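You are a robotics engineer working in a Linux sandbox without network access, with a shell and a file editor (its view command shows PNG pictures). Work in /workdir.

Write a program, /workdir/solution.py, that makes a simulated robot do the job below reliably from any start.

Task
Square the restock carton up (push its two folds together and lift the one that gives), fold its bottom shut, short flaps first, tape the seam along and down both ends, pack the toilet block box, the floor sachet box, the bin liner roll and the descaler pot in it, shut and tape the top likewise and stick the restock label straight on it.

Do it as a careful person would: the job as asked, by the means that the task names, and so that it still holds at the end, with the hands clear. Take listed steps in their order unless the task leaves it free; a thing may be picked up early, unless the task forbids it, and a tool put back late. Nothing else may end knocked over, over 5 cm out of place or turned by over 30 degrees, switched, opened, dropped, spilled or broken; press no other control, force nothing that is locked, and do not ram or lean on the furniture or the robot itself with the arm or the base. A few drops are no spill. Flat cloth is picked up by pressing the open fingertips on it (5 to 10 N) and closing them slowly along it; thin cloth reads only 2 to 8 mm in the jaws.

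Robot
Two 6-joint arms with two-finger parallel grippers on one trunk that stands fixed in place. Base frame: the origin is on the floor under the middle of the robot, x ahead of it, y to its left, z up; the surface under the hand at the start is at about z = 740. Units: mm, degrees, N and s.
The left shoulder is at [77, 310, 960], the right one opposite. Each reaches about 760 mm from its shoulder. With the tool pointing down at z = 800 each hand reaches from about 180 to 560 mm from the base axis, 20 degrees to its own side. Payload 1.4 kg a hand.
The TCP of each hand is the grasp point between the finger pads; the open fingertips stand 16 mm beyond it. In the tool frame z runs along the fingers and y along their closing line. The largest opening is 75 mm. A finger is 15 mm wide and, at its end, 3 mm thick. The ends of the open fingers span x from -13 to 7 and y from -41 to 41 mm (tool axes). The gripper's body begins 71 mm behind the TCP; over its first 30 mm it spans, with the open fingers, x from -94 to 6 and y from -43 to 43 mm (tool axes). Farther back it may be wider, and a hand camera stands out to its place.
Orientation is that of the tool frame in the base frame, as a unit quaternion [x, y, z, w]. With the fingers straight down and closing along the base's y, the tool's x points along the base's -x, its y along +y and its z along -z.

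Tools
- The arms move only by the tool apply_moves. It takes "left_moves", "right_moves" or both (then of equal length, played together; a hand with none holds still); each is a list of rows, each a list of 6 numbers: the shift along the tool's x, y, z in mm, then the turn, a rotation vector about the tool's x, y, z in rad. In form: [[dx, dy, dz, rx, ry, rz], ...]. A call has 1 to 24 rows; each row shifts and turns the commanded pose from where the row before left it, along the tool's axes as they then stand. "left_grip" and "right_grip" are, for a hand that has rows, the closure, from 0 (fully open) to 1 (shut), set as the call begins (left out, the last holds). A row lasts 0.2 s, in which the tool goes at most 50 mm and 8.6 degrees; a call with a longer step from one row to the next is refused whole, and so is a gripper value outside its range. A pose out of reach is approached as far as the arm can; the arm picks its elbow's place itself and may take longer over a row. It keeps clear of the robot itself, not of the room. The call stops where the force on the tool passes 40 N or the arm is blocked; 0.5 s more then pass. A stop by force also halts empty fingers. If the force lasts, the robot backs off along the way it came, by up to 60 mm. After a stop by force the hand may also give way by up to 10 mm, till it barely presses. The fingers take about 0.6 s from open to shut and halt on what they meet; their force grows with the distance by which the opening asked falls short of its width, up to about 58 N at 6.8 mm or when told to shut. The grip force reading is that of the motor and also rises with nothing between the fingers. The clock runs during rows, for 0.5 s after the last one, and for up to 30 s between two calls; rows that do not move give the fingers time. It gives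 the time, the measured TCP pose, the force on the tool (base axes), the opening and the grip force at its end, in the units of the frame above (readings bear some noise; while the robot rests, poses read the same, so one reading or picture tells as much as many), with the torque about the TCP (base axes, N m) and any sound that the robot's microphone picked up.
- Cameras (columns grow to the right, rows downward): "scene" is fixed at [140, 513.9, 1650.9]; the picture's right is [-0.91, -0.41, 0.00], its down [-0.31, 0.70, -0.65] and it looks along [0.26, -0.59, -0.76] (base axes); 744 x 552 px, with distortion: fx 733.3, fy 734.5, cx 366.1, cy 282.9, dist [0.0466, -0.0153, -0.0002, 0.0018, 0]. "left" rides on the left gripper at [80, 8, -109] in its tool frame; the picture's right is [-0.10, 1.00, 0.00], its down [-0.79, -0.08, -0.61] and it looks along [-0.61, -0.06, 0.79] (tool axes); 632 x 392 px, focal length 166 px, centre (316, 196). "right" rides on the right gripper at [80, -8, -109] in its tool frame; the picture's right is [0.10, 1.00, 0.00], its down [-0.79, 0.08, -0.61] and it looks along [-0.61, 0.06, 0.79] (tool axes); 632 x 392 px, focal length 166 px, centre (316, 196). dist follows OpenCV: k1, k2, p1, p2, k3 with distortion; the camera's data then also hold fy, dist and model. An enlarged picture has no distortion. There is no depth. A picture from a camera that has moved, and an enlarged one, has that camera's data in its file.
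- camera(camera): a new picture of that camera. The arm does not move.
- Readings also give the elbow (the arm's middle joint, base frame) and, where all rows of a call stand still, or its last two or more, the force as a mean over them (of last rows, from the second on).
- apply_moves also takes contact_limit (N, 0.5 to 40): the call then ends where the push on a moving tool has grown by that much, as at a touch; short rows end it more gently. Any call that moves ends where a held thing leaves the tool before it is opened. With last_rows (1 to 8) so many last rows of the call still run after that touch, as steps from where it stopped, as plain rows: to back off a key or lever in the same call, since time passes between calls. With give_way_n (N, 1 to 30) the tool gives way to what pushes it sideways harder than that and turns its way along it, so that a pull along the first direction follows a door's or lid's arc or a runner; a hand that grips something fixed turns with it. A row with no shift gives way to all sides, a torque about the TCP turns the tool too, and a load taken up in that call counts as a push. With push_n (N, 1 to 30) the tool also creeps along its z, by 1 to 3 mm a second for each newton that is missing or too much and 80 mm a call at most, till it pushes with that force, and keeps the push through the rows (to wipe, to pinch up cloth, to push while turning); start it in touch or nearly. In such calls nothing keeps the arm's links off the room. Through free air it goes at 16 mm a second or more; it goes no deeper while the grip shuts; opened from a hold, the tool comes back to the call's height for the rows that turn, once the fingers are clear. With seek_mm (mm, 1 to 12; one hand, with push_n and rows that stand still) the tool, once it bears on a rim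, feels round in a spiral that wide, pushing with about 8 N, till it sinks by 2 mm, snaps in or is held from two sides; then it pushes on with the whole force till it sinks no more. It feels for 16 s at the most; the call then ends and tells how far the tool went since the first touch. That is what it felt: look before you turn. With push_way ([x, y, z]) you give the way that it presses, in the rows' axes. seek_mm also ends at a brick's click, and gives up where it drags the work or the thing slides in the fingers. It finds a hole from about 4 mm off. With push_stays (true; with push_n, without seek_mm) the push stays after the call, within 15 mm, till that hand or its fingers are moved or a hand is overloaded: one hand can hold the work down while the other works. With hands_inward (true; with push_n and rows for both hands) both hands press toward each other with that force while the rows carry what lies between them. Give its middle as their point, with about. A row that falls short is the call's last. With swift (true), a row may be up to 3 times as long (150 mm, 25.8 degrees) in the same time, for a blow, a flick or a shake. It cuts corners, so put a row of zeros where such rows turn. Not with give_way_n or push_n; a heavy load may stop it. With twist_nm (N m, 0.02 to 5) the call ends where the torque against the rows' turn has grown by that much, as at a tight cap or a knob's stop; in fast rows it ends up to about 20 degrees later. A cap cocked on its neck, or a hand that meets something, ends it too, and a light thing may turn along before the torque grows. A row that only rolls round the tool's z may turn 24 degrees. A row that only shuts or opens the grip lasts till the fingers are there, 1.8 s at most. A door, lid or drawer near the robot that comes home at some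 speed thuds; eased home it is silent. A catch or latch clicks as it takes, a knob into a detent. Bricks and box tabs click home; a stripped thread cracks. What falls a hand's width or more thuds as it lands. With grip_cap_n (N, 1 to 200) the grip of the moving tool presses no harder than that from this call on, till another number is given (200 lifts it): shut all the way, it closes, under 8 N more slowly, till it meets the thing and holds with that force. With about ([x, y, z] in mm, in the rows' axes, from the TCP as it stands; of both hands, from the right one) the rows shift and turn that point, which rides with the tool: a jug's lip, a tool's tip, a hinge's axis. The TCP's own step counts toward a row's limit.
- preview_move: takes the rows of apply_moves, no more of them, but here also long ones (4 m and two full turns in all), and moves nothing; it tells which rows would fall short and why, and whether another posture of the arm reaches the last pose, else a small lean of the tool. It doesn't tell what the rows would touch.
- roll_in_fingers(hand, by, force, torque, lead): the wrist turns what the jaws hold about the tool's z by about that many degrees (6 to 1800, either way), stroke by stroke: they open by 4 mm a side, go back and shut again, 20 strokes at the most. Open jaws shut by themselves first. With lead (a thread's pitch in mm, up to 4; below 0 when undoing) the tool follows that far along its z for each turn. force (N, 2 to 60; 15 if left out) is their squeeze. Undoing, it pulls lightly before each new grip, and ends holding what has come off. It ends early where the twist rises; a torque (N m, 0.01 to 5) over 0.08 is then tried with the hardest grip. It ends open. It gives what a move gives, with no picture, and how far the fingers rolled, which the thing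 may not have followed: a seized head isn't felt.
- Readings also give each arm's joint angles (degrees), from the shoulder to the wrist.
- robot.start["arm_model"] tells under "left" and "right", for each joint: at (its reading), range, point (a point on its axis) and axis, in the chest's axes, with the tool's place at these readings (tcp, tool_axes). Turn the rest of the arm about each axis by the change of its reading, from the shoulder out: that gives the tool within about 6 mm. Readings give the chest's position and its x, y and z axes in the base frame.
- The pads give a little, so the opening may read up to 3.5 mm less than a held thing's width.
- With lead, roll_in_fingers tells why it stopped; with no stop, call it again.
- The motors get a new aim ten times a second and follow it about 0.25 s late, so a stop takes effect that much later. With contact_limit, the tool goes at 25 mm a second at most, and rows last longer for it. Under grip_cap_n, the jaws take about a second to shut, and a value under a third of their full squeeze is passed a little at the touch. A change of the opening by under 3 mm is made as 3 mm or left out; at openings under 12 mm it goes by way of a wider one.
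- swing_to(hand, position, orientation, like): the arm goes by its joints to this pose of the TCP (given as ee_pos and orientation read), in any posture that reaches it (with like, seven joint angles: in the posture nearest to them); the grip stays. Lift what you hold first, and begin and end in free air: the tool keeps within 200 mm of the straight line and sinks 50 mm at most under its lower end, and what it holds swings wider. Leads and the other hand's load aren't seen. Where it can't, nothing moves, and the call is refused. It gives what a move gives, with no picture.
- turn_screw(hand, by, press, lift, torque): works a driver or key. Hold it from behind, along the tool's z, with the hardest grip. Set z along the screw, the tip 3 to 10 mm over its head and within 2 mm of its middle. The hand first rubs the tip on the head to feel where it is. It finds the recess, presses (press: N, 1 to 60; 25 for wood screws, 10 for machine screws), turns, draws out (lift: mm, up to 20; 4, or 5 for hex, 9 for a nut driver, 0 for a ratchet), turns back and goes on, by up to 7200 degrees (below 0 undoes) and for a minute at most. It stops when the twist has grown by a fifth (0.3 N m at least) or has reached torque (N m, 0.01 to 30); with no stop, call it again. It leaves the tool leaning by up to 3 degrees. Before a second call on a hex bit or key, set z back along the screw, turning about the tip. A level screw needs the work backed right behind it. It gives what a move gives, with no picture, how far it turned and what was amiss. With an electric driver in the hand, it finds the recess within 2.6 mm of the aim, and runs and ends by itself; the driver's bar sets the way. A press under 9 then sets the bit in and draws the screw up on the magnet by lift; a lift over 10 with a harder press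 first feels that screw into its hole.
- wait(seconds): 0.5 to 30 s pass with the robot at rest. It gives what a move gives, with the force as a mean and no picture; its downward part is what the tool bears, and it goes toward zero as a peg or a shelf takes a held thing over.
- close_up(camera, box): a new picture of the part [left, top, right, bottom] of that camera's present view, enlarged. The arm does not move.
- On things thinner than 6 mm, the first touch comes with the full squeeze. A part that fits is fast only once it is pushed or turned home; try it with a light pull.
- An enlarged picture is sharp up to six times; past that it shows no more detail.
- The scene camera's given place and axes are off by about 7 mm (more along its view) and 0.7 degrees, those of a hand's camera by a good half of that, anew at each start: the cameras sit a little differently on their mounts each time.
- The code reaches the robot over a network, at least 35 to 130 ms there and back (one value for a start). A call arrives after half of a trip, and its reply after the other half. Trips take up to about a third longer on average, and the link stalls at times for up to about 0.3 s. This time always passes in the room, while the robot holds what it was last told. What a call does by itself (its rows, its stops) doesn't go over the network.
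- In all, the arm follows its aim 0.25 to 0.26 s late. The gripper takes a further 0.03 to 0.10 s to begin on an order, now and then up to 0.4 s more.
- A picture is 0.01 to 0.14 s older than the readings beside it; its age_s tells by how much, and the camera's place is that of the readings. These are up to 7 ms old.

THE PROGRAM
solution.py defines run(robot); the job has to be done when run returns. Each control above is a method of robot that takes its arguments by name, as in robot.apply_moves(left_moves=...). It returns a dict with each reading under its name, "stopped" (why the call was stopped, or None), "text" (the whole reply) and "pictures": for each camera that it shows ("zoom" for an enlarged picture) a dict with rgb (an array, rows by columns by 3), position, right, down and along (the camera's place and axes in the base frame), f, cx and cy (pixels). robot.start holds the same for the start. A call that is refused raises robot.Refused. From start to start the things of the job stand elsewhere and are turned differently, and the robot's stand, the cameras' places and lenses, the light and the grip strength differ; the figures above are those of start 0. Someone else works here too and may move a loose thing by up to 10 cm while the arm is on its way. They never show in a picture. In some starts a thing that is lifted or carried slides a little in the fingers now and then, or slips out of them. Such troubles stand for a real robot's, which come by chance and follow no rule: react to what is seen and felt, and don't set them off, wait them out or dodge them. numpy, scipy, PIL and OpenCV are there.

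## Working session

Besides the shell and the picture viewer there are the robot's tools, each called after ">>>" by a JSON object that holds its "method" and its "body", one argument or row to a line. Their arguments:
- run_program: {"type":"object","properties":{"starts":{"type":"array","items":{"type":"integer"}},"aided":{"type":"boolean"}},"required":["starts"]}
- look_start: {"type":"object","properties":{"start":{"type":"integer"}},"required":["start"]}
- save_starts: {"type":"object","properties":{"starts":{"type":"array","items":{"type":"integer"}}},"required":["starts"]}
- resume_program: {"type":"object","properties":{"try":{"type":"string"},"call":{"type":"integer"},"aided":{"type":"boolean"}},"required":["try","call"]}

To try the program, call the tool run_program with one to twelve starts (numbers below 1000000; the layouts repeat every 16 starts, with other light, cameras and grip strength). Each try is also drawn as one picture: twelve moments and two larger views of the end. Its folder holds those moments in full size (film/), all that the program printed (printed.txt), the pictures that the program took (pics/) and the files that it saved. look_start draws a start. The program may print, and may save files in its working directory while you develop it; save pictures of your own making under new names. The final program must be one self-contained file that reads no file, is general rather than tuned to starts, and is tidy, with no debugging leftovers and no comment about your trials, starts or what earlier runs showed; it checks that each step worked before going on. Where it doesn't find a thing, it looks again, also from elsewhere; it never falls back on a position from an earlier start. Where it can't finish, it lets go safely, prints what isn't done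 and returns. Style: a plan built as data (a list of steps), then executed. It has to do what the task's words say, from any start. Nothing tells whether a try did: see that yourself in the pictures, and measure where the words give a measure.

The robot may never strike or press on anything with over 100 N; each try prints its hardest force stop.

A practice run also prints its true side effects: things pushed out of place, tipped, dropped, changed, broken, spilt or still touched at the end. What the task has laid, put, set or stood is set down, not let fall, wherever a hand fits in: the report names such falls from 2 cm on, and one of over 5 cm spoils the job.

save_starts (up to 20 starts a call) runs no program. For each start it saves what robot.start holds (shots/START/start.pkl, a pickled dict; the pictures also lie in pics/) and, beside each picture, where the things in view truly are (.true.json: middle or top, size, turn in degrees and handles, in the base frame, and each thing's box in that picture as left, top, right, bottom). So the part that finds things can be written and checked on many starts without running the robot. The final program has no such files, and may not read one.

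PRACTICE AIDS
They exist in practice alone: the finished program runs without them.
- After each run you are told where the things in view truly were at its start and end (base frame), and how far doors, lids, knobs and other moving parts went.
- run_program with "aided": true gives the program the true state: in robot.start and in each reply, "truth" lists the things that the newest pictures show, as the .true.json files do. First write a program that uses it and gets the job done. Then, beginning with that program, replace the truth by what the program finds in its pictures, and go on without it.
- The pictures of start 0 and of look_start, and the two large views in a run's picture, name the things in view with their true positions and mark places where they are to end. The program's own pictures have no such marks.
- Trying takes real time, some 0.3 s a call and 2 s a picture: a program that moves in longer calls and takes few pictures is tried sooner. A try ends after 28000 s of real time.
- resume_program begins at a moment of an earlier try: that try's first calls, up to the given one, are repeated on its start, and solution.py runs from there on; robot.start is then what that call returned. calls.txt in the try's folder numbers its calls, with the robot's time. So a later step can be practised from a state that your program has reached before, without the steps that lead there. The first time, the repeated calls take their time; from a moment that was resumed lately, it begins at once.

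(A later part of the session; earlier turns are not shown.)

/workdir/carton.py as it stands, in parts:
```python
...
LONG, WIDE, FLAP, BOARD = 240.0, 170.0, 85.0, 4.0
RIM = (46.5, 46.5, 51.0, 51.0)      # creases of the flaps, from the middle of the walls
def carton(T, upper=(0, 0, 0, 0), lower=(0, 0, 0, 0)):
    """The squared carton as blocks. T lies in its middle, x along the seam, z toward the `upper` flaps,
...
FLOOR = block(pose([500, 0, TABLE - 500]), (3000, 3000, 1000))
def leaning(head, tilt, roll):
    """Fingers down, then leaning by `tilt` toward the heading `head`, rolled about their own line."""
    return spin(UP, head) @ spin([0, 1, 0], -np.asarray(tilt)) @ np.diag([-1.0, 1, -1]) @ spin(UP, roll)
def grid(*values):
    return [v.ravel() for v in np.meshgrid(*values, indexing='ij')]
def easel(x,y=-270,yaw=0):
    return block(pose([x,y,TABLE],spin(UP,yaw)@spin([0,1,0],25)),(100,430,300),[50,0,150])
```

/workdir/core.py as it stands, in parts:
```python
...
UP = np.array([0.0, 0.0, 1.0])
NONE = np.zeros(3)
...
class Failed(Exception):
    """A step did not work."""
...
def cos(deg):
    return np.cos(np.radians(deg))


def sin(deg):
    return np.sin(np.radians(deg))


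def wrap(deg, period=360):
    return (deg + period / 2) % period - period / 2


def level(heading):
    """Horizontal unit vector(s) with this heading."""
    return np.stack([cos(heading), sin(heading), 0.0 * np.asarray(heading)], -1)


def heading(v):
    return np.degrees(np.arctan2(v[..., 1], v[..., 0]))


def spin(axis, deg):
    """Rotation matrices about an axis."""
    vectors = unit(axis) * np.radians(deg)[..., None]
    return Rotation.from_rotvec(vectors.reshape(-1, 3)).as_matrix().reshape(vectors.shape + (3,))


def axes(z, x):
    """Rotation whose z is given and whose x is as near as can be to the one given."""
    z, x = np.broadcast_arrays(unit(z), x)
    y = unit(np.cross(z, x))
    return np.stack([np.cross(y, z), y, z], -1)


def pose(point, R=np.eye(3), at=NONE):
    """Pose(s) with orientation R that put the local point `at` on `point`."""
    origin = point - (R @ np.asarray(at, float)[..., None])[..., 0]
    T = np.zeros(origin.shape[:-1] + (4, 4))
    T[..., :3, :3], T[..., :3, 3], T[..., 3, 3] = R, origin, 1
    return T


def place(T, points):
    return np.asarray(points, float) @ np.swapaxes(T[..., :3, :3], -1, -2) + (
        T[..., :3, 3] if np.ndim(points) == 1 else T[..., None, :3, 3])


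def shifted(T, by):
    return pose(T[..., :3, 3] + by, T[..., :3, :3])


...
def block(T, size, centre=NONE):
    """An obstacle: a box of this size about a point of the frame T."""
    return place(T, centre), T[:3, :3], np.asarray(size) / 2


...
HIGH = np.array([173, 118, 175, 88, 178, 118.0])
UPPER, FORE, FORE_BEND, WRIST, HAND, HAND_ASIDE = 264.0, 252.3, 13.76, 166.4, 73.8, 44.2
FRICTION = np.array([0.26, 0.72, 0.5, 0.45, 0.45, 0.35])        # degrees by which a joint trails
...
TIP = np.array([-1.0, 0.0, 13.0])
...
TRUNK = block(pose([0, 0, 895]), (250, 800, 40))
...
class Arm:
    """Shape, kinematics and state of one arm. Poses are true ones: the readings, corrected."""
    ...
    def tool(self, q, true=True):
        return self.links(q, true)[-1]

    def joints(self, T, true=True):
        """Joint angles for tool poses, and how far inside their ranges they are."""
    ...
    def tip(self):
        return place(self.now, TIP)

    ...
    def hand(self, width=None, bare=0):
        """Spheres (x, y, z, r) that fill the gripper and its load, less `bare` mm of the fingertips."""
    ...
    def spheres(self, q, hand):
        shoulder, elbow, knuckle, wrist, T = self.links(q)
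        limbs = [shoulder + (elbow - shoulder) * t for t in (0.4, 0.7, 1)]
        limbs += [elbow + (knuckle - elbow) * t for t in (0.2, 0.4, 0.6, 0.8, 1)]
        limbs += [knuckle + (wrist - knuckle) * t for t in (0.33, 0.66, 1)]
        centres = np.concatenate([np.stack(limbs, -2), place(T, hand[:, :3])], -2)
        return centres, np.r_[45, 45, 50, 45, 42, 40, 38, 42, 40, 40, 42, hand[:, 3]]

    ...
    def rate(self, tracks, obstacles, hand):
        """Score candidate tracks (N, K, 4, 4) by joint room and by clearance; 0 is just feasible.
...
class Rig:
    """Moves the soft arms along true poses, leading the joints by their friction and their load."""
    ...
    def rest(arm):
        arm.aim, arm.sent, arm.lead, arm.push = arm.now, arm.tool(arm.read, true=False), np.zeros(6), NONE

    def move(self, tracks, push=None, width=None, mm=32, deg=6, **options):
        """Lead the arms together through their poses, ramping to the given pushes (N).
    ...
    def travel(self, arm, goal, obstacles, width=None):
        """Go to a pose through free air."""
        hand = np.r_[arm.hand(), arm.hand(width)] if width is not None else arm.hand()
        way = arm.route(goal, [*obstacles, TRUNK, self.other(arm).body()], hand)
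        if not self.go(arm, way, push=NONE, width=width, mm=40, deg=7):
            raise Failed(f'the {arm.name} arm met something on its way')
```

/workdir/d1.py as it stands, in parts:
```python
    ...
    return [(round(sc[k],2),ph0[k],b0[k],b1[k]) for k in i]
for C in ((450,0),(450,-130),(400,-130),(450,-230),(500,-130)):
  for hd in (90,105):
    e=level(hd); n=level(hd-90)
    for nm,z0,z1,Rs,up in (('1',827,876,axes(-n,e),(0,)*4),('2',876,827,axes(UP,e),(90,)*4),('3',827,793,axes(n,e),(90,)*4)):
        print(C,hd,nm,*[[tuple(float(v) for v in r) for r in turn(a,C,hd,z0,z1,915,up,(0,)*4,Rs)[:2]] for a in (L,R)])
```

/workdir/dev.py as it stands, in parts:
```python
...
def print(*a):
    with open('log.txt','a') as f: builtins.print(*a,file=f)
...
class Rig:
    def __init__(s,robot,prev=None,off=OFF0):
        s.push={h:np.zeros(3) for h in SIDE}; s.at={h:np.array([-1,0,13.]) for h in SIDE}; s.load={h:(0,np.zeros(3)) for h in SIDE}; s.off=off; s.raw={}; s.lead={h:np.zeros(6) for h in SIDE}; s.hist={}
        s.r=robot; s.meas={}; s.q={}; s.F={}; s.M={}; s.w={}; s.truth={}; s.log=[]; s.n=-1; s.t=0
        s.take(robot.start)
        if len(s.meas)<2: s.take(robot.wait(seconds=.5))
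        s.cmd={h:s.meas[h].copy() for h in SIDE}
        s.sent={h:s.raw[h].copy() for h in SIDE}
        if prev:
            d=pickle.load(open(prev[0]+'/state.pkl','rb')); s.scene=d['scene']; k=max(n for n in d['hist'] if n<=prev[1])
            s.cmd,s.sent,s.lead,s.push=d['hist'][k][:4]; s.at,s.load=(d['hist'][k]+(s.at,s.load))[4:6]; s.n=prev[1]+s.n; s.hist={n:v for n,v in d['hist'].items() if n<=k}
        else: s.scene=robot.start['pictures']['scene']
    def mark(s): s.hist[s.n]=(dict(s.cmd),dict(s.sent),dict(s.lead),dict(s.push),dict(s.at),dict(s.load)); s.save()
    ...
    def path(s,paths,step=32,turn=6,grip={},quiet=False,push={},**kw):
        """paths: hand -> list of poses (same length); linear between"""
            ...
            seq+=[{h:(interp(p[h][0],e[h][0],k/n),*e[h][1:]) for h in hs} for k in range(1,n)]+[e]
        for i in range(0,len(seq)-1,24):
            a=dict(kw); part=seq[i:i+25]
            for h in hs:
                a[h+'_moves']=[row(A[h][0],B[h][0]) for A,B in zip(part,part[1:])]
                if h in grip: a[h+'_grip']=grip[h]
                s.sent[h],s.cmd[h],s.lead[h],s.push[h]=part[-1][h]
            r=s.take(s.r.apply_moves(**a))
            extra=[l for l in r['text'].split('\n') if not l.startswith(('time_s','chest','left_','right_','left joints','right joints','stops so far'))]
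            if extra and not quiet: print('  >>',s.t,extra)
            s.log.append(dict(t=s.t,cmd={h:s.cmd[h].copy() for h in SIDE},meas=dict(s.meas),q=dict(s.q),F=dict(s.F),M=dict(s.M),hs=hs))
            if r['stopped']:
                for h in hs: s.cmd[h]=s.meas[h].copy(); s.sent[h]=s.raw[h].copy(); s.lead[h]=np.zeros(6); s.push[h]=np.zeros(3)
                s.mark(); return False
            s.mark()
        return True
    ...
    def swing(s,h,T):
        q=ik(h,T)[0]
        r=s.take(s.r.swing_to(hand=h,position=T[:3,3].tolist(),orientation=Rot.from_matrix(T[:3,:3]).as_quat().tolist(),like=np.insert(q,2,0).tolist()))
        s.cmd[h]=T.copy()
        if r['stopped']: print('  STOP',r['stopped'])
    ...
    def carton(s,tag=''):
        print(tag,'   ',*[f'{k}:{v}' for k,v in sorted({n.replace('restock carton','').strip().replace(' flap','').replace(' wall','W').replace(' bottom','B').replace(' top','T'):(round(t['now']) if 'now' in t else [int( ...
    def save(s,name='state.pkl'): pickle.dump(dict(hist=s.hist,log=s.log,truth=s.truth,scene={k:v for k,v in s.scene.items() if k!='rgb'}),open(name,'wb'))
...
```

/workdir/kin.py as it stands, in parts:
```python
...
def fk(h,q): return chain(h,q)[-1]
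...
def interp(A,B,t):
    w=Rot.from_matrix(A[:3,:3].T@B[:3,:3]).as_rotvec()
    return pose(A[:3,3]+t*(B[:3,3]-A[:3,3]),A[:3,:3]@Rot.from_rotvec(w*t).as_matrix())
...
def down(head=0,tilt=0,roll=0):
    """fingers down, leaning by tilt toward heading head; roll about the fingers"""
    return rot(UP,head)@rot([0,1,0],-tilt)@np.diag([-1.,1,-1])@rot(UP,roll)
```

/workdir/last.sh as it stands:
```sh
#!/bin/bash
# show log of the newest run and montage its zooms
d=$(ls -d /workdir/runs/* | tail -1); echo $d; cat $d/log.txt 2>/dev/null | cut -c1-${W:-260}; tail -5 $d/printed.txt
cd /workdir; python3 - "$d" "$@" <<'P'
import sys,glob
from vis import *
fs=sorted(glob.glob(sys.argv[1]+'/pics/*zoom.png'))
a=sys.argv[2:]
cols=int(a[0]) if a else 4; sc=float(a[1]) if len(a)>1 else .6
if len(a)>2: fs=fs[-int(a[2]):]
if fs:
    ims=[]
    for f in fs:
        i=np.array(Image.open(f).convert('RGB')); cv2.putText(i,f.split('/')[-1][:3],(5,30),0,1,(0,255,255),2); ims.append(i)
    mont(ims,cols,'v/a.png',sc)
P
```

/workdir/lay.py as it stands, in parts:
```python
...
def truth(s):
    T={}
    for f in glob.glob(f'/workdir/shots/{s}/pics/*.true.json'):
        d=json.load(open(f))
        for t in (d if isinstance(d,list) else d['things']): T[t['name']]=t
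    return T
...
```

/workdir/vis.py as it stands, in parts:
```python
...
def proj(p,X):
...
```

```bash
cd /workdir; cat > job.py <<'E'
from carton import *

STANCES = leaning(*grid(np.arange(0, 360, 15), np.arange(10, 101, 15), np.arange(0, 360, 15)))


class Job(Rig):
    def room(self):
        return [FLOOR, *self.things]

    def shape(self, T=None, upper=None):
        return carton(self.box if T is None else T, self.upper if upper is None else upper, self.lower)

    def best(self, arm, tracks, obstacles, hand, what, bonus=0):
        score = arm.rate(tracks, [[TRUNK, *self.room(), *more] for more in obstacles], hand)
        k = np.argmax(np.where(score > 0, score + bonus, score))
        self.note(what, arm.name, len(tracks), 'score', score[k], 'z', tracks[k, 0, :3, 2].round(2), 'x', tracks[k, 0, :3, 0].round(2))
        if score[k] <= 0:
            raise Failed(f'the {arm.name} hand cannot reach to {what}')
        return tracks[k]

    def turn_over(self, goal, height, upper, lower):
        """Clamp the carton between the hands by its end walls, give it a quarter turn and set it down."""
        left, right, start = self.left, self.right, self.box
        seam = start[:3, 0]
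        swing = wrap(goal[2] - heading(seam))
        part = np.r_[0, 0, np.linspace(0, 1, 7), 1]
        lift = max(start[2, 3], height) + 40
        heights = np.r_[start[2, 3], start[2, 3] + 20, np.full(7, lift), height]
        spots = start[:2, 3] + part[:, None] * (goal[:2] - start[:2, 3])
        turns = spin(UP, swing * part) @ spin(seam, 90 * part)
        boxes = pose(np.c_[spots, heights], turns @ start[:3, :3])
        shapes = [self.shape(T) for T in boxes]
        inward = -boxes[:, :3, 0]
        twist, first, last = grid(np.arange(0, 360, 15), np.arange(-40, 51, 10), np.arange(-40, 51, 10))
        across = (turns @ (spin(seam, twist) @ UP)[:, None, :, None])[..., 0]
        lean = (first[:, None] + (last - first)[:, None] * part)[..., None]
        R = axes(cos(lean) * inward - sin(lean) * across, across)
        drive = self.best(left, pose(place(boxes, [LONG / 2 + 5, 0, 0]), R, TIP), shapes, left.hand(75, 30), 'turn the carton')
        pivot = self.best(right, pose(place(boxes, [-LONG / 2 - 5, 0, 0]), STANCES[:, None], TIP), shapes,
                          right.hand(0, 30), 'turn the carton', STANCES[:, :, 2] @ seam)
        self.travel(left, shifted(drive[0], 25 * seam), self.room() + shapes[0], 75)
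        self.travel(right, shifted(pivot[0], -25 * seam), self.room() + shapes[0], 0)
        self.move({left: drive[0], right: pivot[0]}, mm=8)
        self.move({left: drive[0], right: pivot[0]}, {left: -7 * seam, right: 7 * seam})
        self.watch('clamped')
        end = -inward[-1]
        self.move({left: drive[1:-1], right: pivot[1:-1]}, {left: -7 * end, right: 7 * end}, mm=15, deg=4)
        self.watch('turned')
        self.move({left: shifted(drive[-1], -2 * UP), right: shifted(pivot[-1], -2 * UP)}, mm=10)
        self.move({left: left.aim, right: right.aim}, {left: NONE, right: NONE})
        self.move({left: shifted(left.aim, 30 * end), right: shifted(right.aim, -30 * end)}, mm=10)
        self.box = boxes[-1]
        self.watch('set down')

    def flap_point(self, k, angle, radius, along=0):
        """Where a fingertip lies on the outside of an upper flap."""
        out = level([0, 180, 90, -90][k])
        angle, radius = np.asarray(angle)[..., None], np.asarray(radius)[..., None]
        crease = out * (LONG, WIDE)[k // 2] / 2 + UP * RIM[k] + [along, 0, 0]
        return place(self.box, crease + radius * (cos(angle) * UP - sin(angle) * out) + 5 * (cos(angle) * out + sin(angle) * UP))

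    def fold_short(self, most):
        angles = np.r_[-15, np.linspace(0, most, 10)]
        radii = np.interp(angles, [0, 90], [70, 60])
        shapes = [self.shape(upper=(max(a, 0), max(a, 0), *self.upper[2:])) for a in angles]
        tracks = {}
        for k, arm in enumerate(self.arms):
            hinge = -arm.side * self.box[:3, 1]
            R = np.concatenate([spin(hinge, part * angles.clip(0)) @ STANCES[:, None] for part in (0, -0.25)])
            tracks[arm] = self.best(arm, pose(self.flap_point(k, angles, radii), R, TIP), shapes, arm.hand(0, 30), 'fold a short flap')
        for arm in self.arms:
            self.travel(arm, tracks[arm][0], self.room() + self.shape(), 0)
        self.watch('ready')
        for a in (4, 8, 11):
            self.move({arm: track[1:a] if a == 4 else track[b:a] for arm, track in tracks.items()}, mm=8)
            b = a
            self.watch('fold')
        self.move({arm: shifted(arm.aim, 70 * UP + 20 * arm.side * self.box[:3, 0]) for arm in self.arms}, mm=15)
        self.watch('free')
E
cat > devjob.py <<'E'
import sys,pickle,builtins,traceback,os
from job import *
np.set_printoptions(precision=1,suppress=True,linewidth=200)
def log(*a):
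    with open('log.txt','a') as f: builtins.print(*[round(float(v),2) if isinstance(v,(float,np.floating)) else v for v in a],file=f)
OFF0={'left':np.array([-.65,.2,.6,1.85,-2.05,-4.75]),'right':np.array([.1,.05,-.45,-4.85,.35,-1.6])}
BASE0={'left':np.array([10.3,-1,3.2]),'right':np.array([-20.5,1.9,1.])}
PIV={'left top':(120,0,46.5),'right top':(-120,0,46.5),'back top':(0,85,51),'front top':(0,-85,51),'left bottom':(120,0,-46.5),'right bottom':(-120,0,-46.5),'back bottom':(0,85,-51),'front bottom':(0,-85,-51)}
def kabsch(A,B):
    A,B=np.array(A,float),np.array(B,float); R=Rotation.align_vectors(B-B.mean(0),A-A.mean(0))[0].as_matrix(); return pose(B.mean(0),R,A.mean(0))
class Dev(Job):
    n=0; t=0; truth={}; last=None
    def __getstate__(s): return {k:v for k,v in s.__dict__.items() if k not in('robot','last')}
    def note(s,*a): log('  ',*a)
    def take(s,r):
        super().take(r); s.last=r; s.t=r.get('time_s',s.t)
        if r.get('pictures'): s.truth={}
        s.truth={**s.truth,**{t['name']:t for t in r.get('truth',[])}}
        if hasattr(s,'started'): s.n+=1
        extra=[l for l in r.get('text','').split('\n') if l and not l.startswith(('time_s','chest','left_','right_','left joints','right joints','stops so far','Camera','camera','The picture','zoom'))]
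        if extra and not r.get('pictures'): log('  >>',s.n,s.t,str(extra)[:300])
        return r
    def mark(s,tag=''):
        os.makedirs('st',exist_ok=True); pickle.dump(s,open(f'st/{s.n}.pkl','wb'))
        if tag: log('== mark',s.n,tag)
    def zoom_at(s,c,X,size):
        from vis import proj
        if c=='scene': p=s.scene; Wd,Hd=744,552
        else:
            a=getattr(s,c); k=a.side; T=a.now; R=T[:3,:3]; Wd,Hd=632,392
            p=dict(position=T[:3,3]+R@[80,8*k,-109],right=R@[-.098*k,.995,0],down=R@[-.79,-.078*k,-.608],along=R@[-.605,-.06*k,.794],f=166,cx=316,cy=196)
        u,v=proj(p,np.array(X,float)); z=(np.array(X)-p['position'])@p['along']
        if not np.isfinite(u): u,v,z=316,196,1
        w=min(p['f']*size/z,Wd); hh=w*Hd/Wd
        u=np.clip(u,w/2,Wd-w/2); v=np.clip(v,hh/2,Hd-hh/2)
        return s.take(s.robot.close_up(camera=c,box=[int(b) for b in (u-w/2,v-hh/2,u+w/2,v+hh/2)]))
    def true_box(s):
        A,B=[],[]
        for k,p in PIV.items():
            t=s.truth.get(f'restock carton {k} flap')
            if t: A.append(p); B.append(t['pivot'])
        return kabsch(A,B) if len(A)>=3 else None
    def upright(s):
        T=s.true_box()
        if T is not None:
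            x=T[:3,0]*np.sign(T[:3,0]@s.box[:3,0]); s.box=pose(T[:3,3],axes(UP,x))
    def watch(s,tag,size=650,at=None,cam='scene'):
        s.zoom_at(cam,s.box[:3,3]+[0,0,40] if at is None else at,size)
        log(f'{tag} #{s.n} t{s.t:.0f}',*[f'| {a.name[0]} {a.tip.round()} err {(a.tip-place(a.aim,TIP)).round()} F{a.force.round()} w{a.width:.0f}' for a in s.arms])
        T=s.true_box(); ang={n[15:].replace(' flap','').replace(' wall','W').replace(' bottom','B').replace(' top','T').replace('ront','').replace('ack','').replace('eft','').replace('ight',''):round(t['now']) for n,t in s.truth.items() if n.startswith('restock carton') and 'now' in t}
        log('     ',*(() if T is None else (T[:3,3].round(),'hd',round(heading(T[:3,0])),'z',(T[:3,2]*100).round())),' '.join(f'{k}{v}' for k,v in sorted(ang.items())),[k for k in s.truth if 'tape' in k and 'gun' not in k] or '')
        s.mark()
def load(robot,run,call):
    s=pickle.load(open(f'/workdir/runs/{run}/st/{call}.pkl','rb')); s.robot=robot; s.n=call
    Rig.take(s,robot.start); return s
def fresh(robot):
    s=Dev(robot); s.started=True
    for a in s.arms: a.offset,a.base=OFF0[a.name],BASE0[a.name]; s.rest(a)
    s.scene={k:np.array(v) if isinstance(v,list) else v for k,v in robot.start['pictures']['scene'].items() if k!='rgb'}
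    return s
def guard(f):
    def run(robot):
        try: f(robot)
        except Exception: log(traceback.format_exc()[-900:])
    return run
E
cat > solution.py <<'E'
import sys; sys.path.insert(0,'/workdir')
from devjob import *
@guard
def run(robot):
    d=pickle.load(open('/workdir/runs/018_start0/state.pkl','rb')); k=max(d['hist']); cmd,sent,lead=d['hist'][k][:3]
    j=Dev.__new__(Dev); j.robot=robot; j.left,j.right=j.arms=Arm('left'),Arm('right'); j.n=64; j.started=True; j.scene=d['scene']
    j.take(robot.wait(seconds=.5))
    for a in j.arms: a.offset,a.base=OFF0[a.name],BASE0[a.name]; a.aim,a.sent,a.lead=cmd[a.name],sent[a.name],lead[a.name]
    j.things=[easel(690),block(pose([621,115,777]),(150,120,78))]+[block(pose([x,y,760],spin(UP,w)),s) for x,y,w,s in ((415,100,28,(100,52,40)),(458,237,58,(85,48,36)),(613,-26,-118,(120,44,36)),(323,236,0,(52,52,41)))]
    j.box=pose([426,-139,827]); j.upper=j.lower=(0,0,0,0); j.watch('start')
    T=j.true_box(); j.box=pose(T[:3,3]*[1,1,0]+[0,0,827],axes(-level(heading(T[:3,0])-90),T[:3,0]))
    j.turn_over(np.array([440,-130,100.]),876,0,0)
    j.upright(); j.mark('standing')
    j.fold_short(135)
E
cat > /tmp/t.py <<'E'
import sys; sys.path.insert(0,'/workdir')
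from core import *
import kin
a=Arm('right'); q=np.array([10,20,100,10,60,30.]); print(np.abs(a.tool(q)-kin.fk('right',q)).max(), a.joints(a.tool(q)))
E
python3 /tmp/t.py
```

```text
43.94631895066868 (array([ 10.,  20., 100.,  10.,  60.,  30.]), np.float64(58.00000000000001))
```

>>> {"method": "resume_program", "body": {
  "try": "018_start0",
  "call": 64,
  "aided": true
}}

```text
start 0: the program ran to its end; ended at 157 s after 27 calls; force stops 0; side effects: none; picture: runs/024_start0/film.png
truly, at the start (base frame, mm): restock carton middle [420.0, -135.0, 742.0], turned -90.0 degrees; toilet block box middle [415.0, 100.0, 760.0], turned 28.0 degrees; restock carton inside top [375.0, -135.0, 828.0], turned -90.0 degrees; floor sachet box middle [458.0, 237.0, 758.0], turned 58.0 degrees; bin liner roll middle [613.0, -26.0, 758.0], turned -118.0 degrees; descaler pot middle [323.0, 236.0, 760.0], turned -176.0 degrees; restock label middle [595.0, 115.0, 815.0], turned -90.0 degrees; restock carton back bottom flap middle [326.0, -305.0, 752.0], turned to 0.0 degrees (shut 90.0, open 0.0); red tape gun middle [449.0, -571.0, 769.0], turned 10.0 degrees; restock carton back wall middle [420.0, -305.0, 752.0], turned to 178.0 degrees (shut 90.0, open 0.0); restock carton back top flap middle [514.0, -305.0, 752.0], turned to 0.0 degrees (shut 90.0, open 0.0); restock carton front bottom flap middle [326.0, -135.0, 742.0], turned to 0.0 degrees (shut 90.0, open 0.0)
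truly, at the end (base frame, mm): restock carton middle [411.0, -62.0, 742.0], turned -66.0 degrees; toilet block box middle [414.0, 103.0, 760.0], turned 26.0 degrees; restock carton inside top [370.0, -81.0, 828.0], turned -66.0 degrees; floor sachet box middle [458.0, 237.0, 758.0], turned 58.0 degrees; bin liner roll middle [615.0, -26.0, 758.0], turned -117.0 degrees; descaler pot middle [323.0, 236.0, 760.0], turned -176.0 degrees; restock label middle [595.0, 115.0, 815.0], turned -90.0 degrees; restock carton back wall middle [465.0, -183.0, 852.0], turned to 141.1 degrees (shut 90.0, open 0.0); restock carton left wall middle [388.0, -12.0, 799.0], turned to 38.9 degrees (shut 90.0, open 0.0); restock carton back top flap middle [550.0, -144.0, 852.0], turned to 0.0 degrees (shut 90.0, open 0.0); restock carton back bottom flap middle [379.0, -221.0, 852.0], turned to 0.0 degrees (shut 90.0, open 0.0); restock carton right wall middle [488.0, -233.0, 796.0], turned to 38.9 degrees (shut 90.0, open 0.0); restock carton left bottom flap middle [306.0, -49.0, 799.0], turned to -0.0 degrees (shut 90.0, open 0.0); restock carton left top flap middle [470.0, 25.0, 799.0], turned to -0.1 degrees (shut 90.0, open 0.0); restock carton right top flap middle [570.0, -196.0, 796.0], turned to -0.0 degrees (shut 90.0, open 0.0); restock carton right bottom flap middle [406.0, -270.0, 796.0], turned to 0.2 degrees (shut 90.0, open 0.0)
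truly, parts that move: restock carton back bottom flap turns from 90 (shut) to 0 (open) degrees: 0 at the start, 0 to 0 on the way, 0 at the end; restock carton back wall turns from 90 (shut) to 0 (open) degrees: 178 at the start, 45 to 178 on the way, 141.1 at the end; restock carton back top flap turns from 90 (shut) to 0 (open) degrees: 0 at the start, 0 to 0 on the way, 0 at the end; restock carton front bottom flap turns from 90 (shut) to 0 (open) degrees: 0 at the start, 0 to 0.8 on the way, 0.8 at the end; restock carton left wall turns from 90 (shut) to 0 (open) degrees: 95.2 at the start, 33 to 135 on the way, 38.9 at the end; restock carton right wall turns from 90 (shut) to 0 (open) degrees: 95.2 at the start, 33 to 135 on the way, 38.9 at the end; restock carton left bottom flap turns from 90 (shut) to 0 (open) degrees: 0 at the start, 0 to 0 on the way, -0 at the end; restock carton right bottom flap turns from 90 (shut) to 0 (open) degrees: 0 at the start, 0 to 0.2 on the way, 0.2 at the end
```

```bash
cd /workdir; ./last.sh 4 .55
```

```text
/workdir/runs/024_start0
start #66 t106 | l [349. 204. 952.] err [-0.  4.  0.] F[ 2. -1. -1.] w0 | r [ 423. -337.  960.] err [0. 1. 1.] F[-3.  1. -1.] w40
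      [ 426. -159.  828.] hd 90 z [100.   0.   2.] bB0 bT0 bW101 fB0 lB0 lW79 rB0 rT0 rW79 
   turn the carton left 2400 score 1.41 z [ 0.2 -0.9 -0.3] x [ 0.7  0.4 -0.6]
   turn the carton right 4032 score 1.48 z [ 0.5  0.8 -0.3] x [-0.7  0.6  0.5]
clamped #71 t118 | l [422. -47. 840.] err [ -4. -13.   5.] F[ 1.  1. -1.] w75 | r [ 421. -273.  814.] err [-5. 10. -5.] F[-3.  2.  1.] w0
      [ 432. -166.  843.] hd 96 z [99. 11.  2.] bB0 bW127 fB0 fT0 lB0 lT0 lW53 rB0 rT0 rW53 
turned #74 t126 | l [417. -20. 934.] err [ -1. -13.   9.] F[-3.  2.  4.] w74 | r [ 456. -238.  904.] err [-6. 14. -3.] F[-3. -0.  1.] w0
      [ 444. -127.  870.] hd 116 z [ 87.  39. -31.] bB0 bT0 bW130 lB0 lT0 lW50 rB0 rT0 rW50 
set down #78 t130 | l [414.  21. 882.] err [ 0. -1. -3.] F[ 2. -2. -3.] w75 | r [ 466. -284.  862.] err [-1. -1. -2.] F[-3.  5.  2.] w0
      [ 442. -120.  827.] hd 118 z [88. 44. 15.] bB0 bT0 bW125 fT2 lB0 lT0 lW55 rB0 rT0 rW55 
== mark 78 standing
   fold a short flap left 8064 score 0.72 z [ 0.4  0.  -0.9] x [-0.8  0.5 -0.4]
   fold a short flap right 8064 score 0.78 z [ 0.2  0.4 -0.9] x [ 0.  -0.9 -0.4]
ready #83 t148 | l [374.   5. 938.] err [-1. -1. -2.] F[-1.  3. -0.] w0 | r [ 508. -247.  933.] err [-1. -1. -7.] F[6. 0. 0.] w0
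      [ 442. -120.  827.] hd 114 z [91. 40. 11.] bB0 bT0 bW125 fB1 lB0 lT0 lW55 rB0 rT0 rW55 
fold #85 t150 | l [399. -41. 932.] err [-1. -1. -2.] F[-5.  9. -4.] w0 | r [ 485. -201.  934.] err [-0. -0.  0.] F[ 8. -1.  2.] w0
      [ 442. -120.  827.] hd 114 z [91. 40. 11.] bB0 bT0 bW125 fB1 lB0 lT0 lW55 rB0 rT0 rW55 
  >> 86 152.9 ['right hand out of reach, approached as far as the arm can: row 11 (row 11: the arm would meet the other arm; short by 6.0 mm and 0.0 degrees)']
fold #87 t153 | l [407. -54. 883.] err [-7. 14.  4.] F[-2.  5.  4.] w0 | r [ 479. -194.  886.] err [  9. -21.   7.] F[ 4. -5.  0.] w0
      [ 445. -134.  809.] hd 116 z [89. 43. 12.] bB0 bT0 bW134 lB0 lT0 lW46 rB0 rT0 rW46 
fold #89 t155 | l [408. -52. 831.] err [ 1.  3. -4.] F[ 4. -7.  0.] w0 | r [ 479. -190.  844.] err [ 2. -4.  9.] F[1. 1. 3.] w0
      [ 448. -145.  778.] hd 114 z [91. 41.  0.] bB0 bT0 bW147 lB0 lT0 lW33 rB0 rT0 rW33 
free #91 t156 | l [398. -38. 902.] err [ 0. -0. -3.] F[-4.  3. -3.] w0 | r [ 485. -207.  910.] err [-1. -4.  5.] F[-1.  0. -2.] w0
      [ 445. -139.  788.] hd 114 z [91. 41. -0.] bB0 bT0 bW141 lB0 lT0 lW39 rB0 rT0 rW39 
```

```bash
cd /workdir; sed -i 's/= 264.0, 252.3, 13.76, 166.4, 73.8, 44.2/= 264.0, 252.3, 13.76, 73.8, 166.4, 44.2/' core.py
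python3 - <<'E'
import re
s=open('core.py').read()
s=s.replace("limbs += [knuckle + (wrist - knuckle) * t for t in (0.33, 0.66, 1)]","limbs += [(knuckle + wrist) / 2, wrist]").replace("38, 42, 40, 40, 42, hand","38, 42, 40, 42, hand")
open('core.py','w').write(s)
E
python3 /tmp/t.py; sed -i 's/for hd in (90,105)/for hd in (90,110,130)/; s/\[:2\]\] for a/[:1]] for a/; s/((450,0),(450,-130),(400,-130),(450,-230),(500,-130))/((450,-130),(400,-130),(450,-230),(500,-130))/' d1.py; python3 d1.py
```

```text
1.1102230246251565e-16 (array([ 10.,  20., 100.,  10.,  60.,  30.]), np.float64(58.00000000000001))
(450, -130) 90 1 [(0.95, -45.0, -10.0, 0.0)] [(-1.0, -75.0, -30.0, -30.0)]
(450, -130) 90 2 [(1.15, -60.0, -20.0, -20.0)] [(-1.0, -75.0, -30.0, -30.0)]
(450, -130) 90 3 [(0.84, -60.0, -30.0, -30.0)] [(-1.0, -75.0, -30.0, -30.0)]
(450, -130) 110 1 [(1.31, -30.0, -20.0, -20.0)] [(-1.73, 90.0, 40.0, 50.0)]
(450, -130) 110 2 [(1.44, -30.0, -20.0, -20.0)] [(-1.73, 90.0, 50.0, 50.0)]
(450, -130) 110 3 [(0.84, -30.0, -20.0, -30.0)] [(-1.73, 90.0, 50.0, 50.0)]
(450, -130) 130 1 [(1.07, -30.0, -20.0, -20.0)] [(-4.82, 105.0, 50.0, 50.0)]
(450, -130) 130 2 [(0.94, -45.0, -20.0, -20.0)] [(-4.82, 105.0, 40.0, 50.0)]
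(450, -130) 130 3 [(0.84, -45.0, -30.0, -30.0)] [(-4.82, 105.0, 40.0, 50.0)]
(400, -130) 90 1 [(0.87, -45.0, -20.0, -20.0)] [(0.34, 105.0, 30.0, 50.0)]
(400, -130) 90 2 [(0.87, -45.0, -10.0, -20.0)] [(0.34, 105.0, 40.0, 50.0)]
(400, -130) 90 3 [(0.84, -45.0, -20.0, -30.0)] [(0.34, 105.0, 30.0, 50.0)]
(400, -130) 110 1 [(1.25, -15.0, -20.0, -20.0)] [(-1.0, 90.0, 50.0, 40.0)]
(400, -130) 110 2 [(1.44, -30.0, -20.0, -20.0)] [(-1.0, 90.0, 50.0, 40.0)]
(400, -130) 110 3 [(0.84, -45.0, -30.0, -30.0)] [(-1.0, 90.0, 50.0, 40.0)]
(400, -130) 130 1 [(0.84, -30.0, -30.0, -30.0)] [(-2.65, 105.0, 50.0, 50.0)]
(400, -130) 130 2 [(0.84, -45.0, -20.0, -30.0)] [(-2.65, 105.0, 50.0, 50.0)]
(400, -130) 130 3 [(0.52, -30.0, -30.0, -30.0)] [(-2.65, 105.0, 50.0, 50.0)]
(450, -230) 90 1 [(1.44, -15.0, -20.0, 0.0)] [(-1.0, 90.0, 50.0, 40.0)]
(450, -230) 90 2 [(1.44, -60.0, -20.0, -20.0)] [(-1.0, 90.0, 40.0, 50.0)]
(450, -230) 90 3 [(0.84, -60.0, -30.0, -30.0)] [(-1.0, 90.0, 40.0, 50.0)]
(450, -230) 110 1 [(1.44, -30.0, -20.0, -10.0)] [(-2.71, 105.0, 50.0, 50.0)]
(450, -230) 110 2 [(1.44, -15.0, -10.0, -20.0)] [(-2.71, 105.0, 40.0, 50.0)]
(450, -230) 110 3 [(0.84, -45.0, -20.0, -30.0)] [(-2.71, 105.0, 40.0, 50.0)]
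(450, -230) 130 1 [(1.44, -30.0, -20.0, -20.0)] [(-4.92, 90.0, 50.0, 50.0)]
(450, -230) 130 2 [(1.44, -45.0, -20.0, -20.0)] [(-4.92, 90.0, 50.0, 50.0)]
(450, -230) 130 3 [(0.84, -30.0, -10.0, -30.0)] [(-4.92, 90.0, 50.0, 50.0)]
(500, -130) 90 1 [(1.1, -60.0, -20.0, -20.0)] [(0.1, 90.0, 30.0, 50.0)]
(500, -130) 90 2 [(1.1, -60.0, -20.0, -20.0)] [(0.47, 90.0, 30.0, 50.0)]
(500, -130) 90 3 [(0.44, 45.0, -10.0, 50.0)] [(0.1, 90.0, 30.0, 50.0)]
(500, -130) 110 1 [(1.44, -30.0, -20.0, -10.0)] [(-2.06, 75.0, 50.0, 40.0)]
(500, -130) 110 2 [(1.44, -45.0, -20.0, -20.0)] [(-1.95, 75.0, 50.0, 50.0)]
(500, -130) 110 3 [(0.84, -45.0, -20.0, -30.0)] [(-2.06, 75.0, 50.0, 40.0)]
(500, -130) 130 1 [(1.44, -30.0, -20.0, -20.0)] [(-5.71, -120.0, -20.0, -20.0)]
(500, -130) 130 2 [(1.44, -45.0, -20.0, -20.0)] [(-5.67, -120.0, -20.0, -20.0)]
(500, -130) 130 3 [(0.84, -60.0, -30.0, -30.0)] [(-5.71, -120.0, -20.0, -20.0)]
```

>>> {"method": "resume_program", "body": {
  "try": "018_start0",
  "call": 64,
  "aided": true
}}

```text
start 0: the program ran to its end; ended at 151 s after 27 calls; force stops 0; side effects: none; picture: runs/025_start0/film.png
truly, at the start (base frame, mm): restock carton middle [420.0, -135.0, 742.0], turned -90.0 degrees; toilet block box middle [415.0, 100.0, 760.0], turned 28.0 degrees; restock carton inside top [375.0, -135.0, 828.0], turned -90.0 degrees; floor sachet box middle [458.0, 237.0, 758.0], turned 58.0 degrees; bin liner roll middle [613.0, -26.0, 758.0], turned -118.0 degrees; descaler pot middle [323.0, 236.0, 760.0], turned -176.0 degrees; restock label middle [595.0, 115.0, 815.0], turned -90.0 degrees; restock carton back bottom flap middle [326.0, -305.0, 752.0], turned to 0.0 degrees (shut 90.0, open 0.0); red tape gun middle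 [449.0, -571.0, 769.0], turned 10.0 degrees; restock carton back wall middle [420.0, -305.0, 752.0], turned to 178.0 degrees (shut 90.0, open 0.0); restock carton back top flap middle [514.0, -305.0, 752.0], turned to 0.0 degrees (shut 90.0, open 0.0); restock carton front bottom flap middle [326.0, -135.0, 742.0], turned to 0.0 degrees (shut 90.0, open 0.0)
truly, at the end (base frame, mm): restock carton middle [401.0, -11.0, 742.0], turned -80.0 degrees; toilet block box middle [408.0, 140.0, 760.0], turned 10.0 degrees; restock carton inside top [357.0, -19.0, 828.0], turned -80.0 degrees; floor sachet box middle [458.0, 237.0, 758.0], turned 58.0 degrees; bin liner roll middle [613.0, -26.0, 758.0], turned -118.0 degrees; descaler pot middle [323.0, 236.0, 760.0], turned -176.0 degrees; restock label middle [595.0, 115.0, 815.0], turned -90.0 degrees; restock carton back wall middle [423.0, -139.0, 855.0], turned to 139.8 degrees (shut 90.0, open 0.0); restock carton back bottom flap middle [331.0, -155.0, 855.0], turned to 0.0 degrees (shut 90.0, open 0.0); restock carton left wall middle [391.0, 45.0, 800.0], turned to 40.2 degrees (shut 90.0, open 0.0); restock carton back top flap middle [516.0, -122.0, 855.0], turned to 0.0 degrees (shut 90.0, open 0.0); restock carton right wall middle [433.0, -194.0, 797.0], turned to 40.2 degrees (shut 90.0, open 0.0); restock carton left bottom flap middle [302.0, 29.0, 800.0], turned to 0.0 degrees (shut 90.0, open 0.0); restock carton left top flap middle [480.0, 60.0, 800.0], turned to 0.5 degrees (shut 90.0, open 0.0); restock carton right bottom flap middle [344.0, -209.0, 797.0], turned to 0.5 degrees (shut 90.0, open 0.0); restock carton right top flap middle [522.0, -178.0, 797.0], turned to -0.0 degrees (shut 90.0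, open 0.0)
truly, parts that move: restock carton back bottom flap turns from 90 (shut) to 0 (open) degrees: 0 at the start, 0 to 0 on the way, 0 at the end; restock carton back wall turns from 90 (shut) to 0 (open) degrees: 178 at the start, 101.4 to 178 on the way, 139.8 at the end; restock carton back top flap turns from 90 (shut) to 0 (open) degrees: 0 at the start, 0 to 0 on the way, 0 at the end; restock carton front bottom flap turns from 90 (shut) to 0 (open) degrees: 0 at the start, 0 to 0.1 on the way, 0.1 at the end; restock carton right wall turns from 90 (shut) to 0 (open) degrees: 78.6 at the start, 37.2 to 78.6 on the way, 40.2 at the end; restock carton right bottom flap turns from 90 (shut) to 0 (open) degrees: 0 at the start, 0 to 0.5 on the way, 0.5 at the end; restock carton right top flap turns from 90 (shut) to 0 (open) degrees: -0 at the start, -0 to -0 on the way, -0 at the end; restock carton left bottom flap turns from 90 (shut) to 0 (open) degrees: 0 at the start, 0 to 0 on the way, 0 at the end
```

```bash
cd /workdir; ./last.sh 4 .55
```

```text
/workdir/runs/025_start0
start #66 t106 | l [348. 201. 952.] err [-1.  1. -0.] F[ 2. -1. -1.] w0 | r [ 421. -339.  958.] err [-1. -1. -0.] F[-3.  1. -1.] w40
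      [ 426. -159.  828.] hd 90 z [100.   0.   2.] bB0 bT0 bW101 fB0 lB0 lW79 rB0 rT0 rW79 
   turn the carton left 2400 score 1.41 z [ 0.2 -0.9 -0.3] x [ 0.7  0.4 -0.6]
   turn the carton right 4032 score 1.46 z [ 0.2  0.8 -0.6] x [-0.6  0.6  0.6]
clamped #71 t118 | l [417. -48. 842.] err [ -9. -14.   7.] F[-3.  2.  1.] w75 | r [ 423. -270.  821.] err [-4. 13.  3.] F[ 2. -4. -2.] w0
      [ 437. -159.  858.] hd 99 z [99. 16.  1.] bB0 bW126 fB0 fT0 lB0 lT0 lW54 rB0 rT0 rW54 
turned #74 t125 | l [423. -21. 940.] err [  4. -14.  16.] F[-1.  0.  5.] w74 | r [ 452. -232.  915.] err [-10.  21.   8.] F[-5.  1.  0.] w0
      [ 417. -101.  823.] hd 99 z [99. 15.  0.] bB0 bT0 bW109 lB0 lT0 lW71 rB0 rT0 rW71 
set down #78 t129 | l [413.  22. 883.] err [-0. -0. -1.] F[ 3. -2. -2.] w75 | r [ 466. -282.  866.] err [-1. -0.  3.] F[-5.  4.  1.] w0
      [413. -78. 799.] hd 100 z [98. 18.  0.] bT0 bW139 fT1 lB0 lT0 lW41 rB0 rT0 rW41 
== mark 78 standing
   fold a short flap left 8064 score 1.04 z [-0.  -0.2 -1. ] x [ 0.   1.  -0.2]
   fold a short flap right 8064 score 1.01 z [ 0.   0.2 -1. ] x [-0.2 -0.9 -0.2]
ready #83 t144 | l [387.  62. 912.] err [-0. -1. -1.] F[-3.  3. -1.] w0 | r [ 436. -220.  910.] err [-3. -1. -2.] F[4. 0. 0.] w0
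      [413. -81. 805.] hd 100 z [98. 18.  0.] bB0 bT0 bW128 lB0 lT0 lW52 rB0 rT0 rW52 
fold #85 t147 | l [396.  11. 905.] err [-0. -0. -1.] F[-6.  6. -2.] w0 | r [ 429. -168.  907.] err [-0. -1.  1.] F[-2. -2.  0.] w0
      [413. -81. 805.] hd 100 z [98. 18.  0.] bB0 bT0 bW128 lB0 lT0 lW52 rB0 rT0 rW52 
  >> 86 148.0 ['right hand out of reach, approached as far as the arm can: row 4 (row 4: the arm would meet the other arm; short by 5.0 mm and 0.0 degrees)']
fold #87 t148 | l [400.  -0. 892.] err [-2. 19. 41.] F[-7.  8. -2.] w0 | r [ 428. -160.  895.] err [  4. -23.  44.] F[-1. -3.  0.] w0
      [413. -81. 805.] hd 100 z [98. 18.  0.] bB0 bT0 bW128 lB0 lT0 lW52 rB0 rT0 rW52 
fold #89 t150 | l [401.   6. 848.] err [ 1. 12. 41.] F[ 5. -6.  0.] w0 | r [ 430. -172.  853.] err [  4. -21.  46.] F[2. 0. 2.] w0
      [416. -96. 785.] hd 100 z [98. 18.  0.] bB0 bT0 bW143 lB0 lT0 lW37 rB0 rT0 rW37 
free #91 t151 | l [397.  25. 920.] err [ 2. 10. 42.] F[-3.  1. -4.] w0 | r [ 433. -188.  919.] err [  3. -18.  42.] F[-3. -1. -3.] w0
      [415. -92. 789.] hd 100 z [99. 17.  0.] bB0 bT0 bW140 lB0 lT0 lW40 rB0 rT0 rW40 
```

View /workdir/v/a.png

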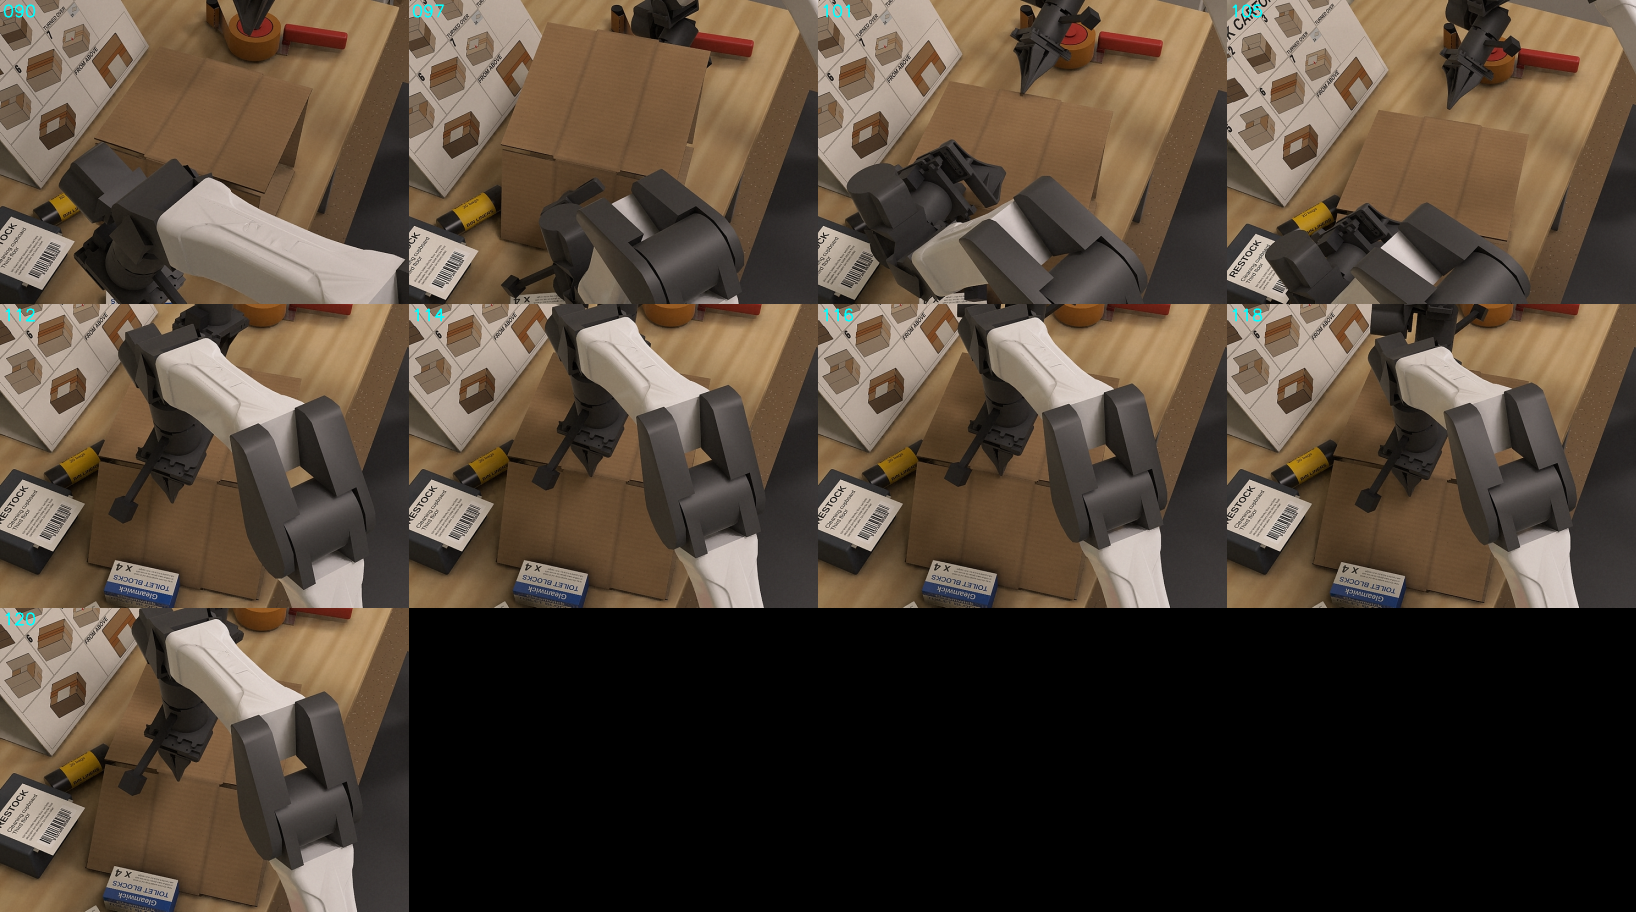

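```bash
cd /workdir; python3 - <<'E'
s=open('job.py').read()
a=s.index("    def flap_point")
new='''    def stand_up(self, goal, height):
        """Pinch the upper long flap of the carton, which lies open toward the robot, and swing it upright."""
        arm, start = self.right, self.box
        seam = start[:3, 0]
        part = np.r_[0, 0, np.linspace(0.1, 0.9, 7), 1]
        turns = spin(UP, wrap(goal[2] - heading(seam)) * part) @ spin(seam, 90 * part)
        heights = TABLE + (height - TABLE) * sin(90 * part) + (start[2, 3] - TABLE) * cos(90 * part) + 40 * part * (1 - part)
        boxes = pose(np.c_[start[:2, 3] + part[:, None] * (goal[:2] - start[:2, 3]), heights], turns @ start[:3, :3])
        first, last, skew, flip = grid(np.arange(0, -50, -5), np.arange(-10, 31, 5), np.arange(-45, 46, 15), [1, -1])
        bend = first[:, None] + (last - first)[:, None] * part
        flap = pose([0, -WIDE / 2, RIM[3]], spin([-1, 0, 0], bend))
        jaws = pose(UP * 62, spin([0, 1, 0], skew) @ axes(-UP, flip[:, None] * [1, 0, 0]))
        tracks = boxes @ flap @ jaws[:, None]
        tracks[:, 0, :3, 3] = place(start, [0, -WIDE / 2, RIM[3] + 66])
        shapes = [carton(T, (0, 0, 0, -120), self.lower) for T in boxes]
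        track = self.best(arm, tracks, [s[:-2] for s in shapes], arm.hand(50), 'stand the carton up', (first - np.abs(last)) / 40 - np.abs(skew) / 200)
        self.travel(arm, track[0] @ pose(-55 * UP), self.room() + self.shape(), 50)
        self.go(arm, track[0], mm=12)
        self.watch('in')
        self.go(arm, track[1], width=0, mm=5)
        self.watch('pinched')
        self.go(arm, track[2:6], mm=15, deg=4)
        self.watch('half')
        self.go(arm, track[6:], mm=12, deg=3)
        self.watch('up')
        self.go(arm, arm.aim, width=50)
        self.go(arm, shifted(arm.aim @ pose(-35 * UP), 20 * UP), mm=12)
        self.box = boxes[-1]
        self.watch('free')

'''
s=s[:a]+new+s[a:]
s=s.replace("""            tracks[arm] = self.best(arm, pose(self.flap_point(k, angles, radii), R, TIP), shapes, arm.hand(0, 30), 'fold a short flap')""",
"""            beyond = block(self.box, (1000, 2000, 2000), [-arm.side * 480, 0, 0])
            tracks[arm] = self.best(arm, pose(self.flap_point(k, angles, radii), R, TIP), [[beyond, *s] for s in shapes], arm.hand(0, 30), 'fold a short flap')""")
open('job.py','w').write(s)
s=open('solution.py').read()
s=s.replace("j.turn_over(np.array([440,-130,100.]),876,0,0)","j.stand_up(np.array([440,-130,100.]),876)")
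open('solution.py','w').write(s)
E
cat > dry.py <<'E'
"""kinematic dry run of a resumed solution.py: no physics, prints planner notes"""
import sys,os,numpy as np
sys.path.insert(0,'/workdir')
import devjob,core,builtins
devjob.log=lambda *a: builtins.print(*[round(float(v),2) if isinstance(v,(float,np.floating)) else v for v in a])
def move(s,tracks,push=None,width=None,**k):
    for a,t in tracks.items():
        t=np.reshape(t,(-1,4,4)); q,room=a.joints(t)
        if room.min()<0: print('   LOW ROOM',a.name,room.min().round(1),q[room.argmin()])
        a.aim=t[-1]; a.read=q[-1]-a.offset
        if width and a in width: a.width=width[a]
    return True
core.Rig.move=move
devjob.Dev.watch=lambda s,*a,**k: print(a[0])
devjob.Dev.mark=lambda s,*a,**k: None
devjob.Dev.true_box=lambda s: None
devjob.Dev.zoom_at=lambda s,*a,**k: None
class R:
    start={}
    class Refused(Exception): pass
    def __getattr__(s,n): return lambda **k:{'stopped':None}
import solution
solution.log=devjob.log
solution.run(R())
E
```

```text
(no output)
```

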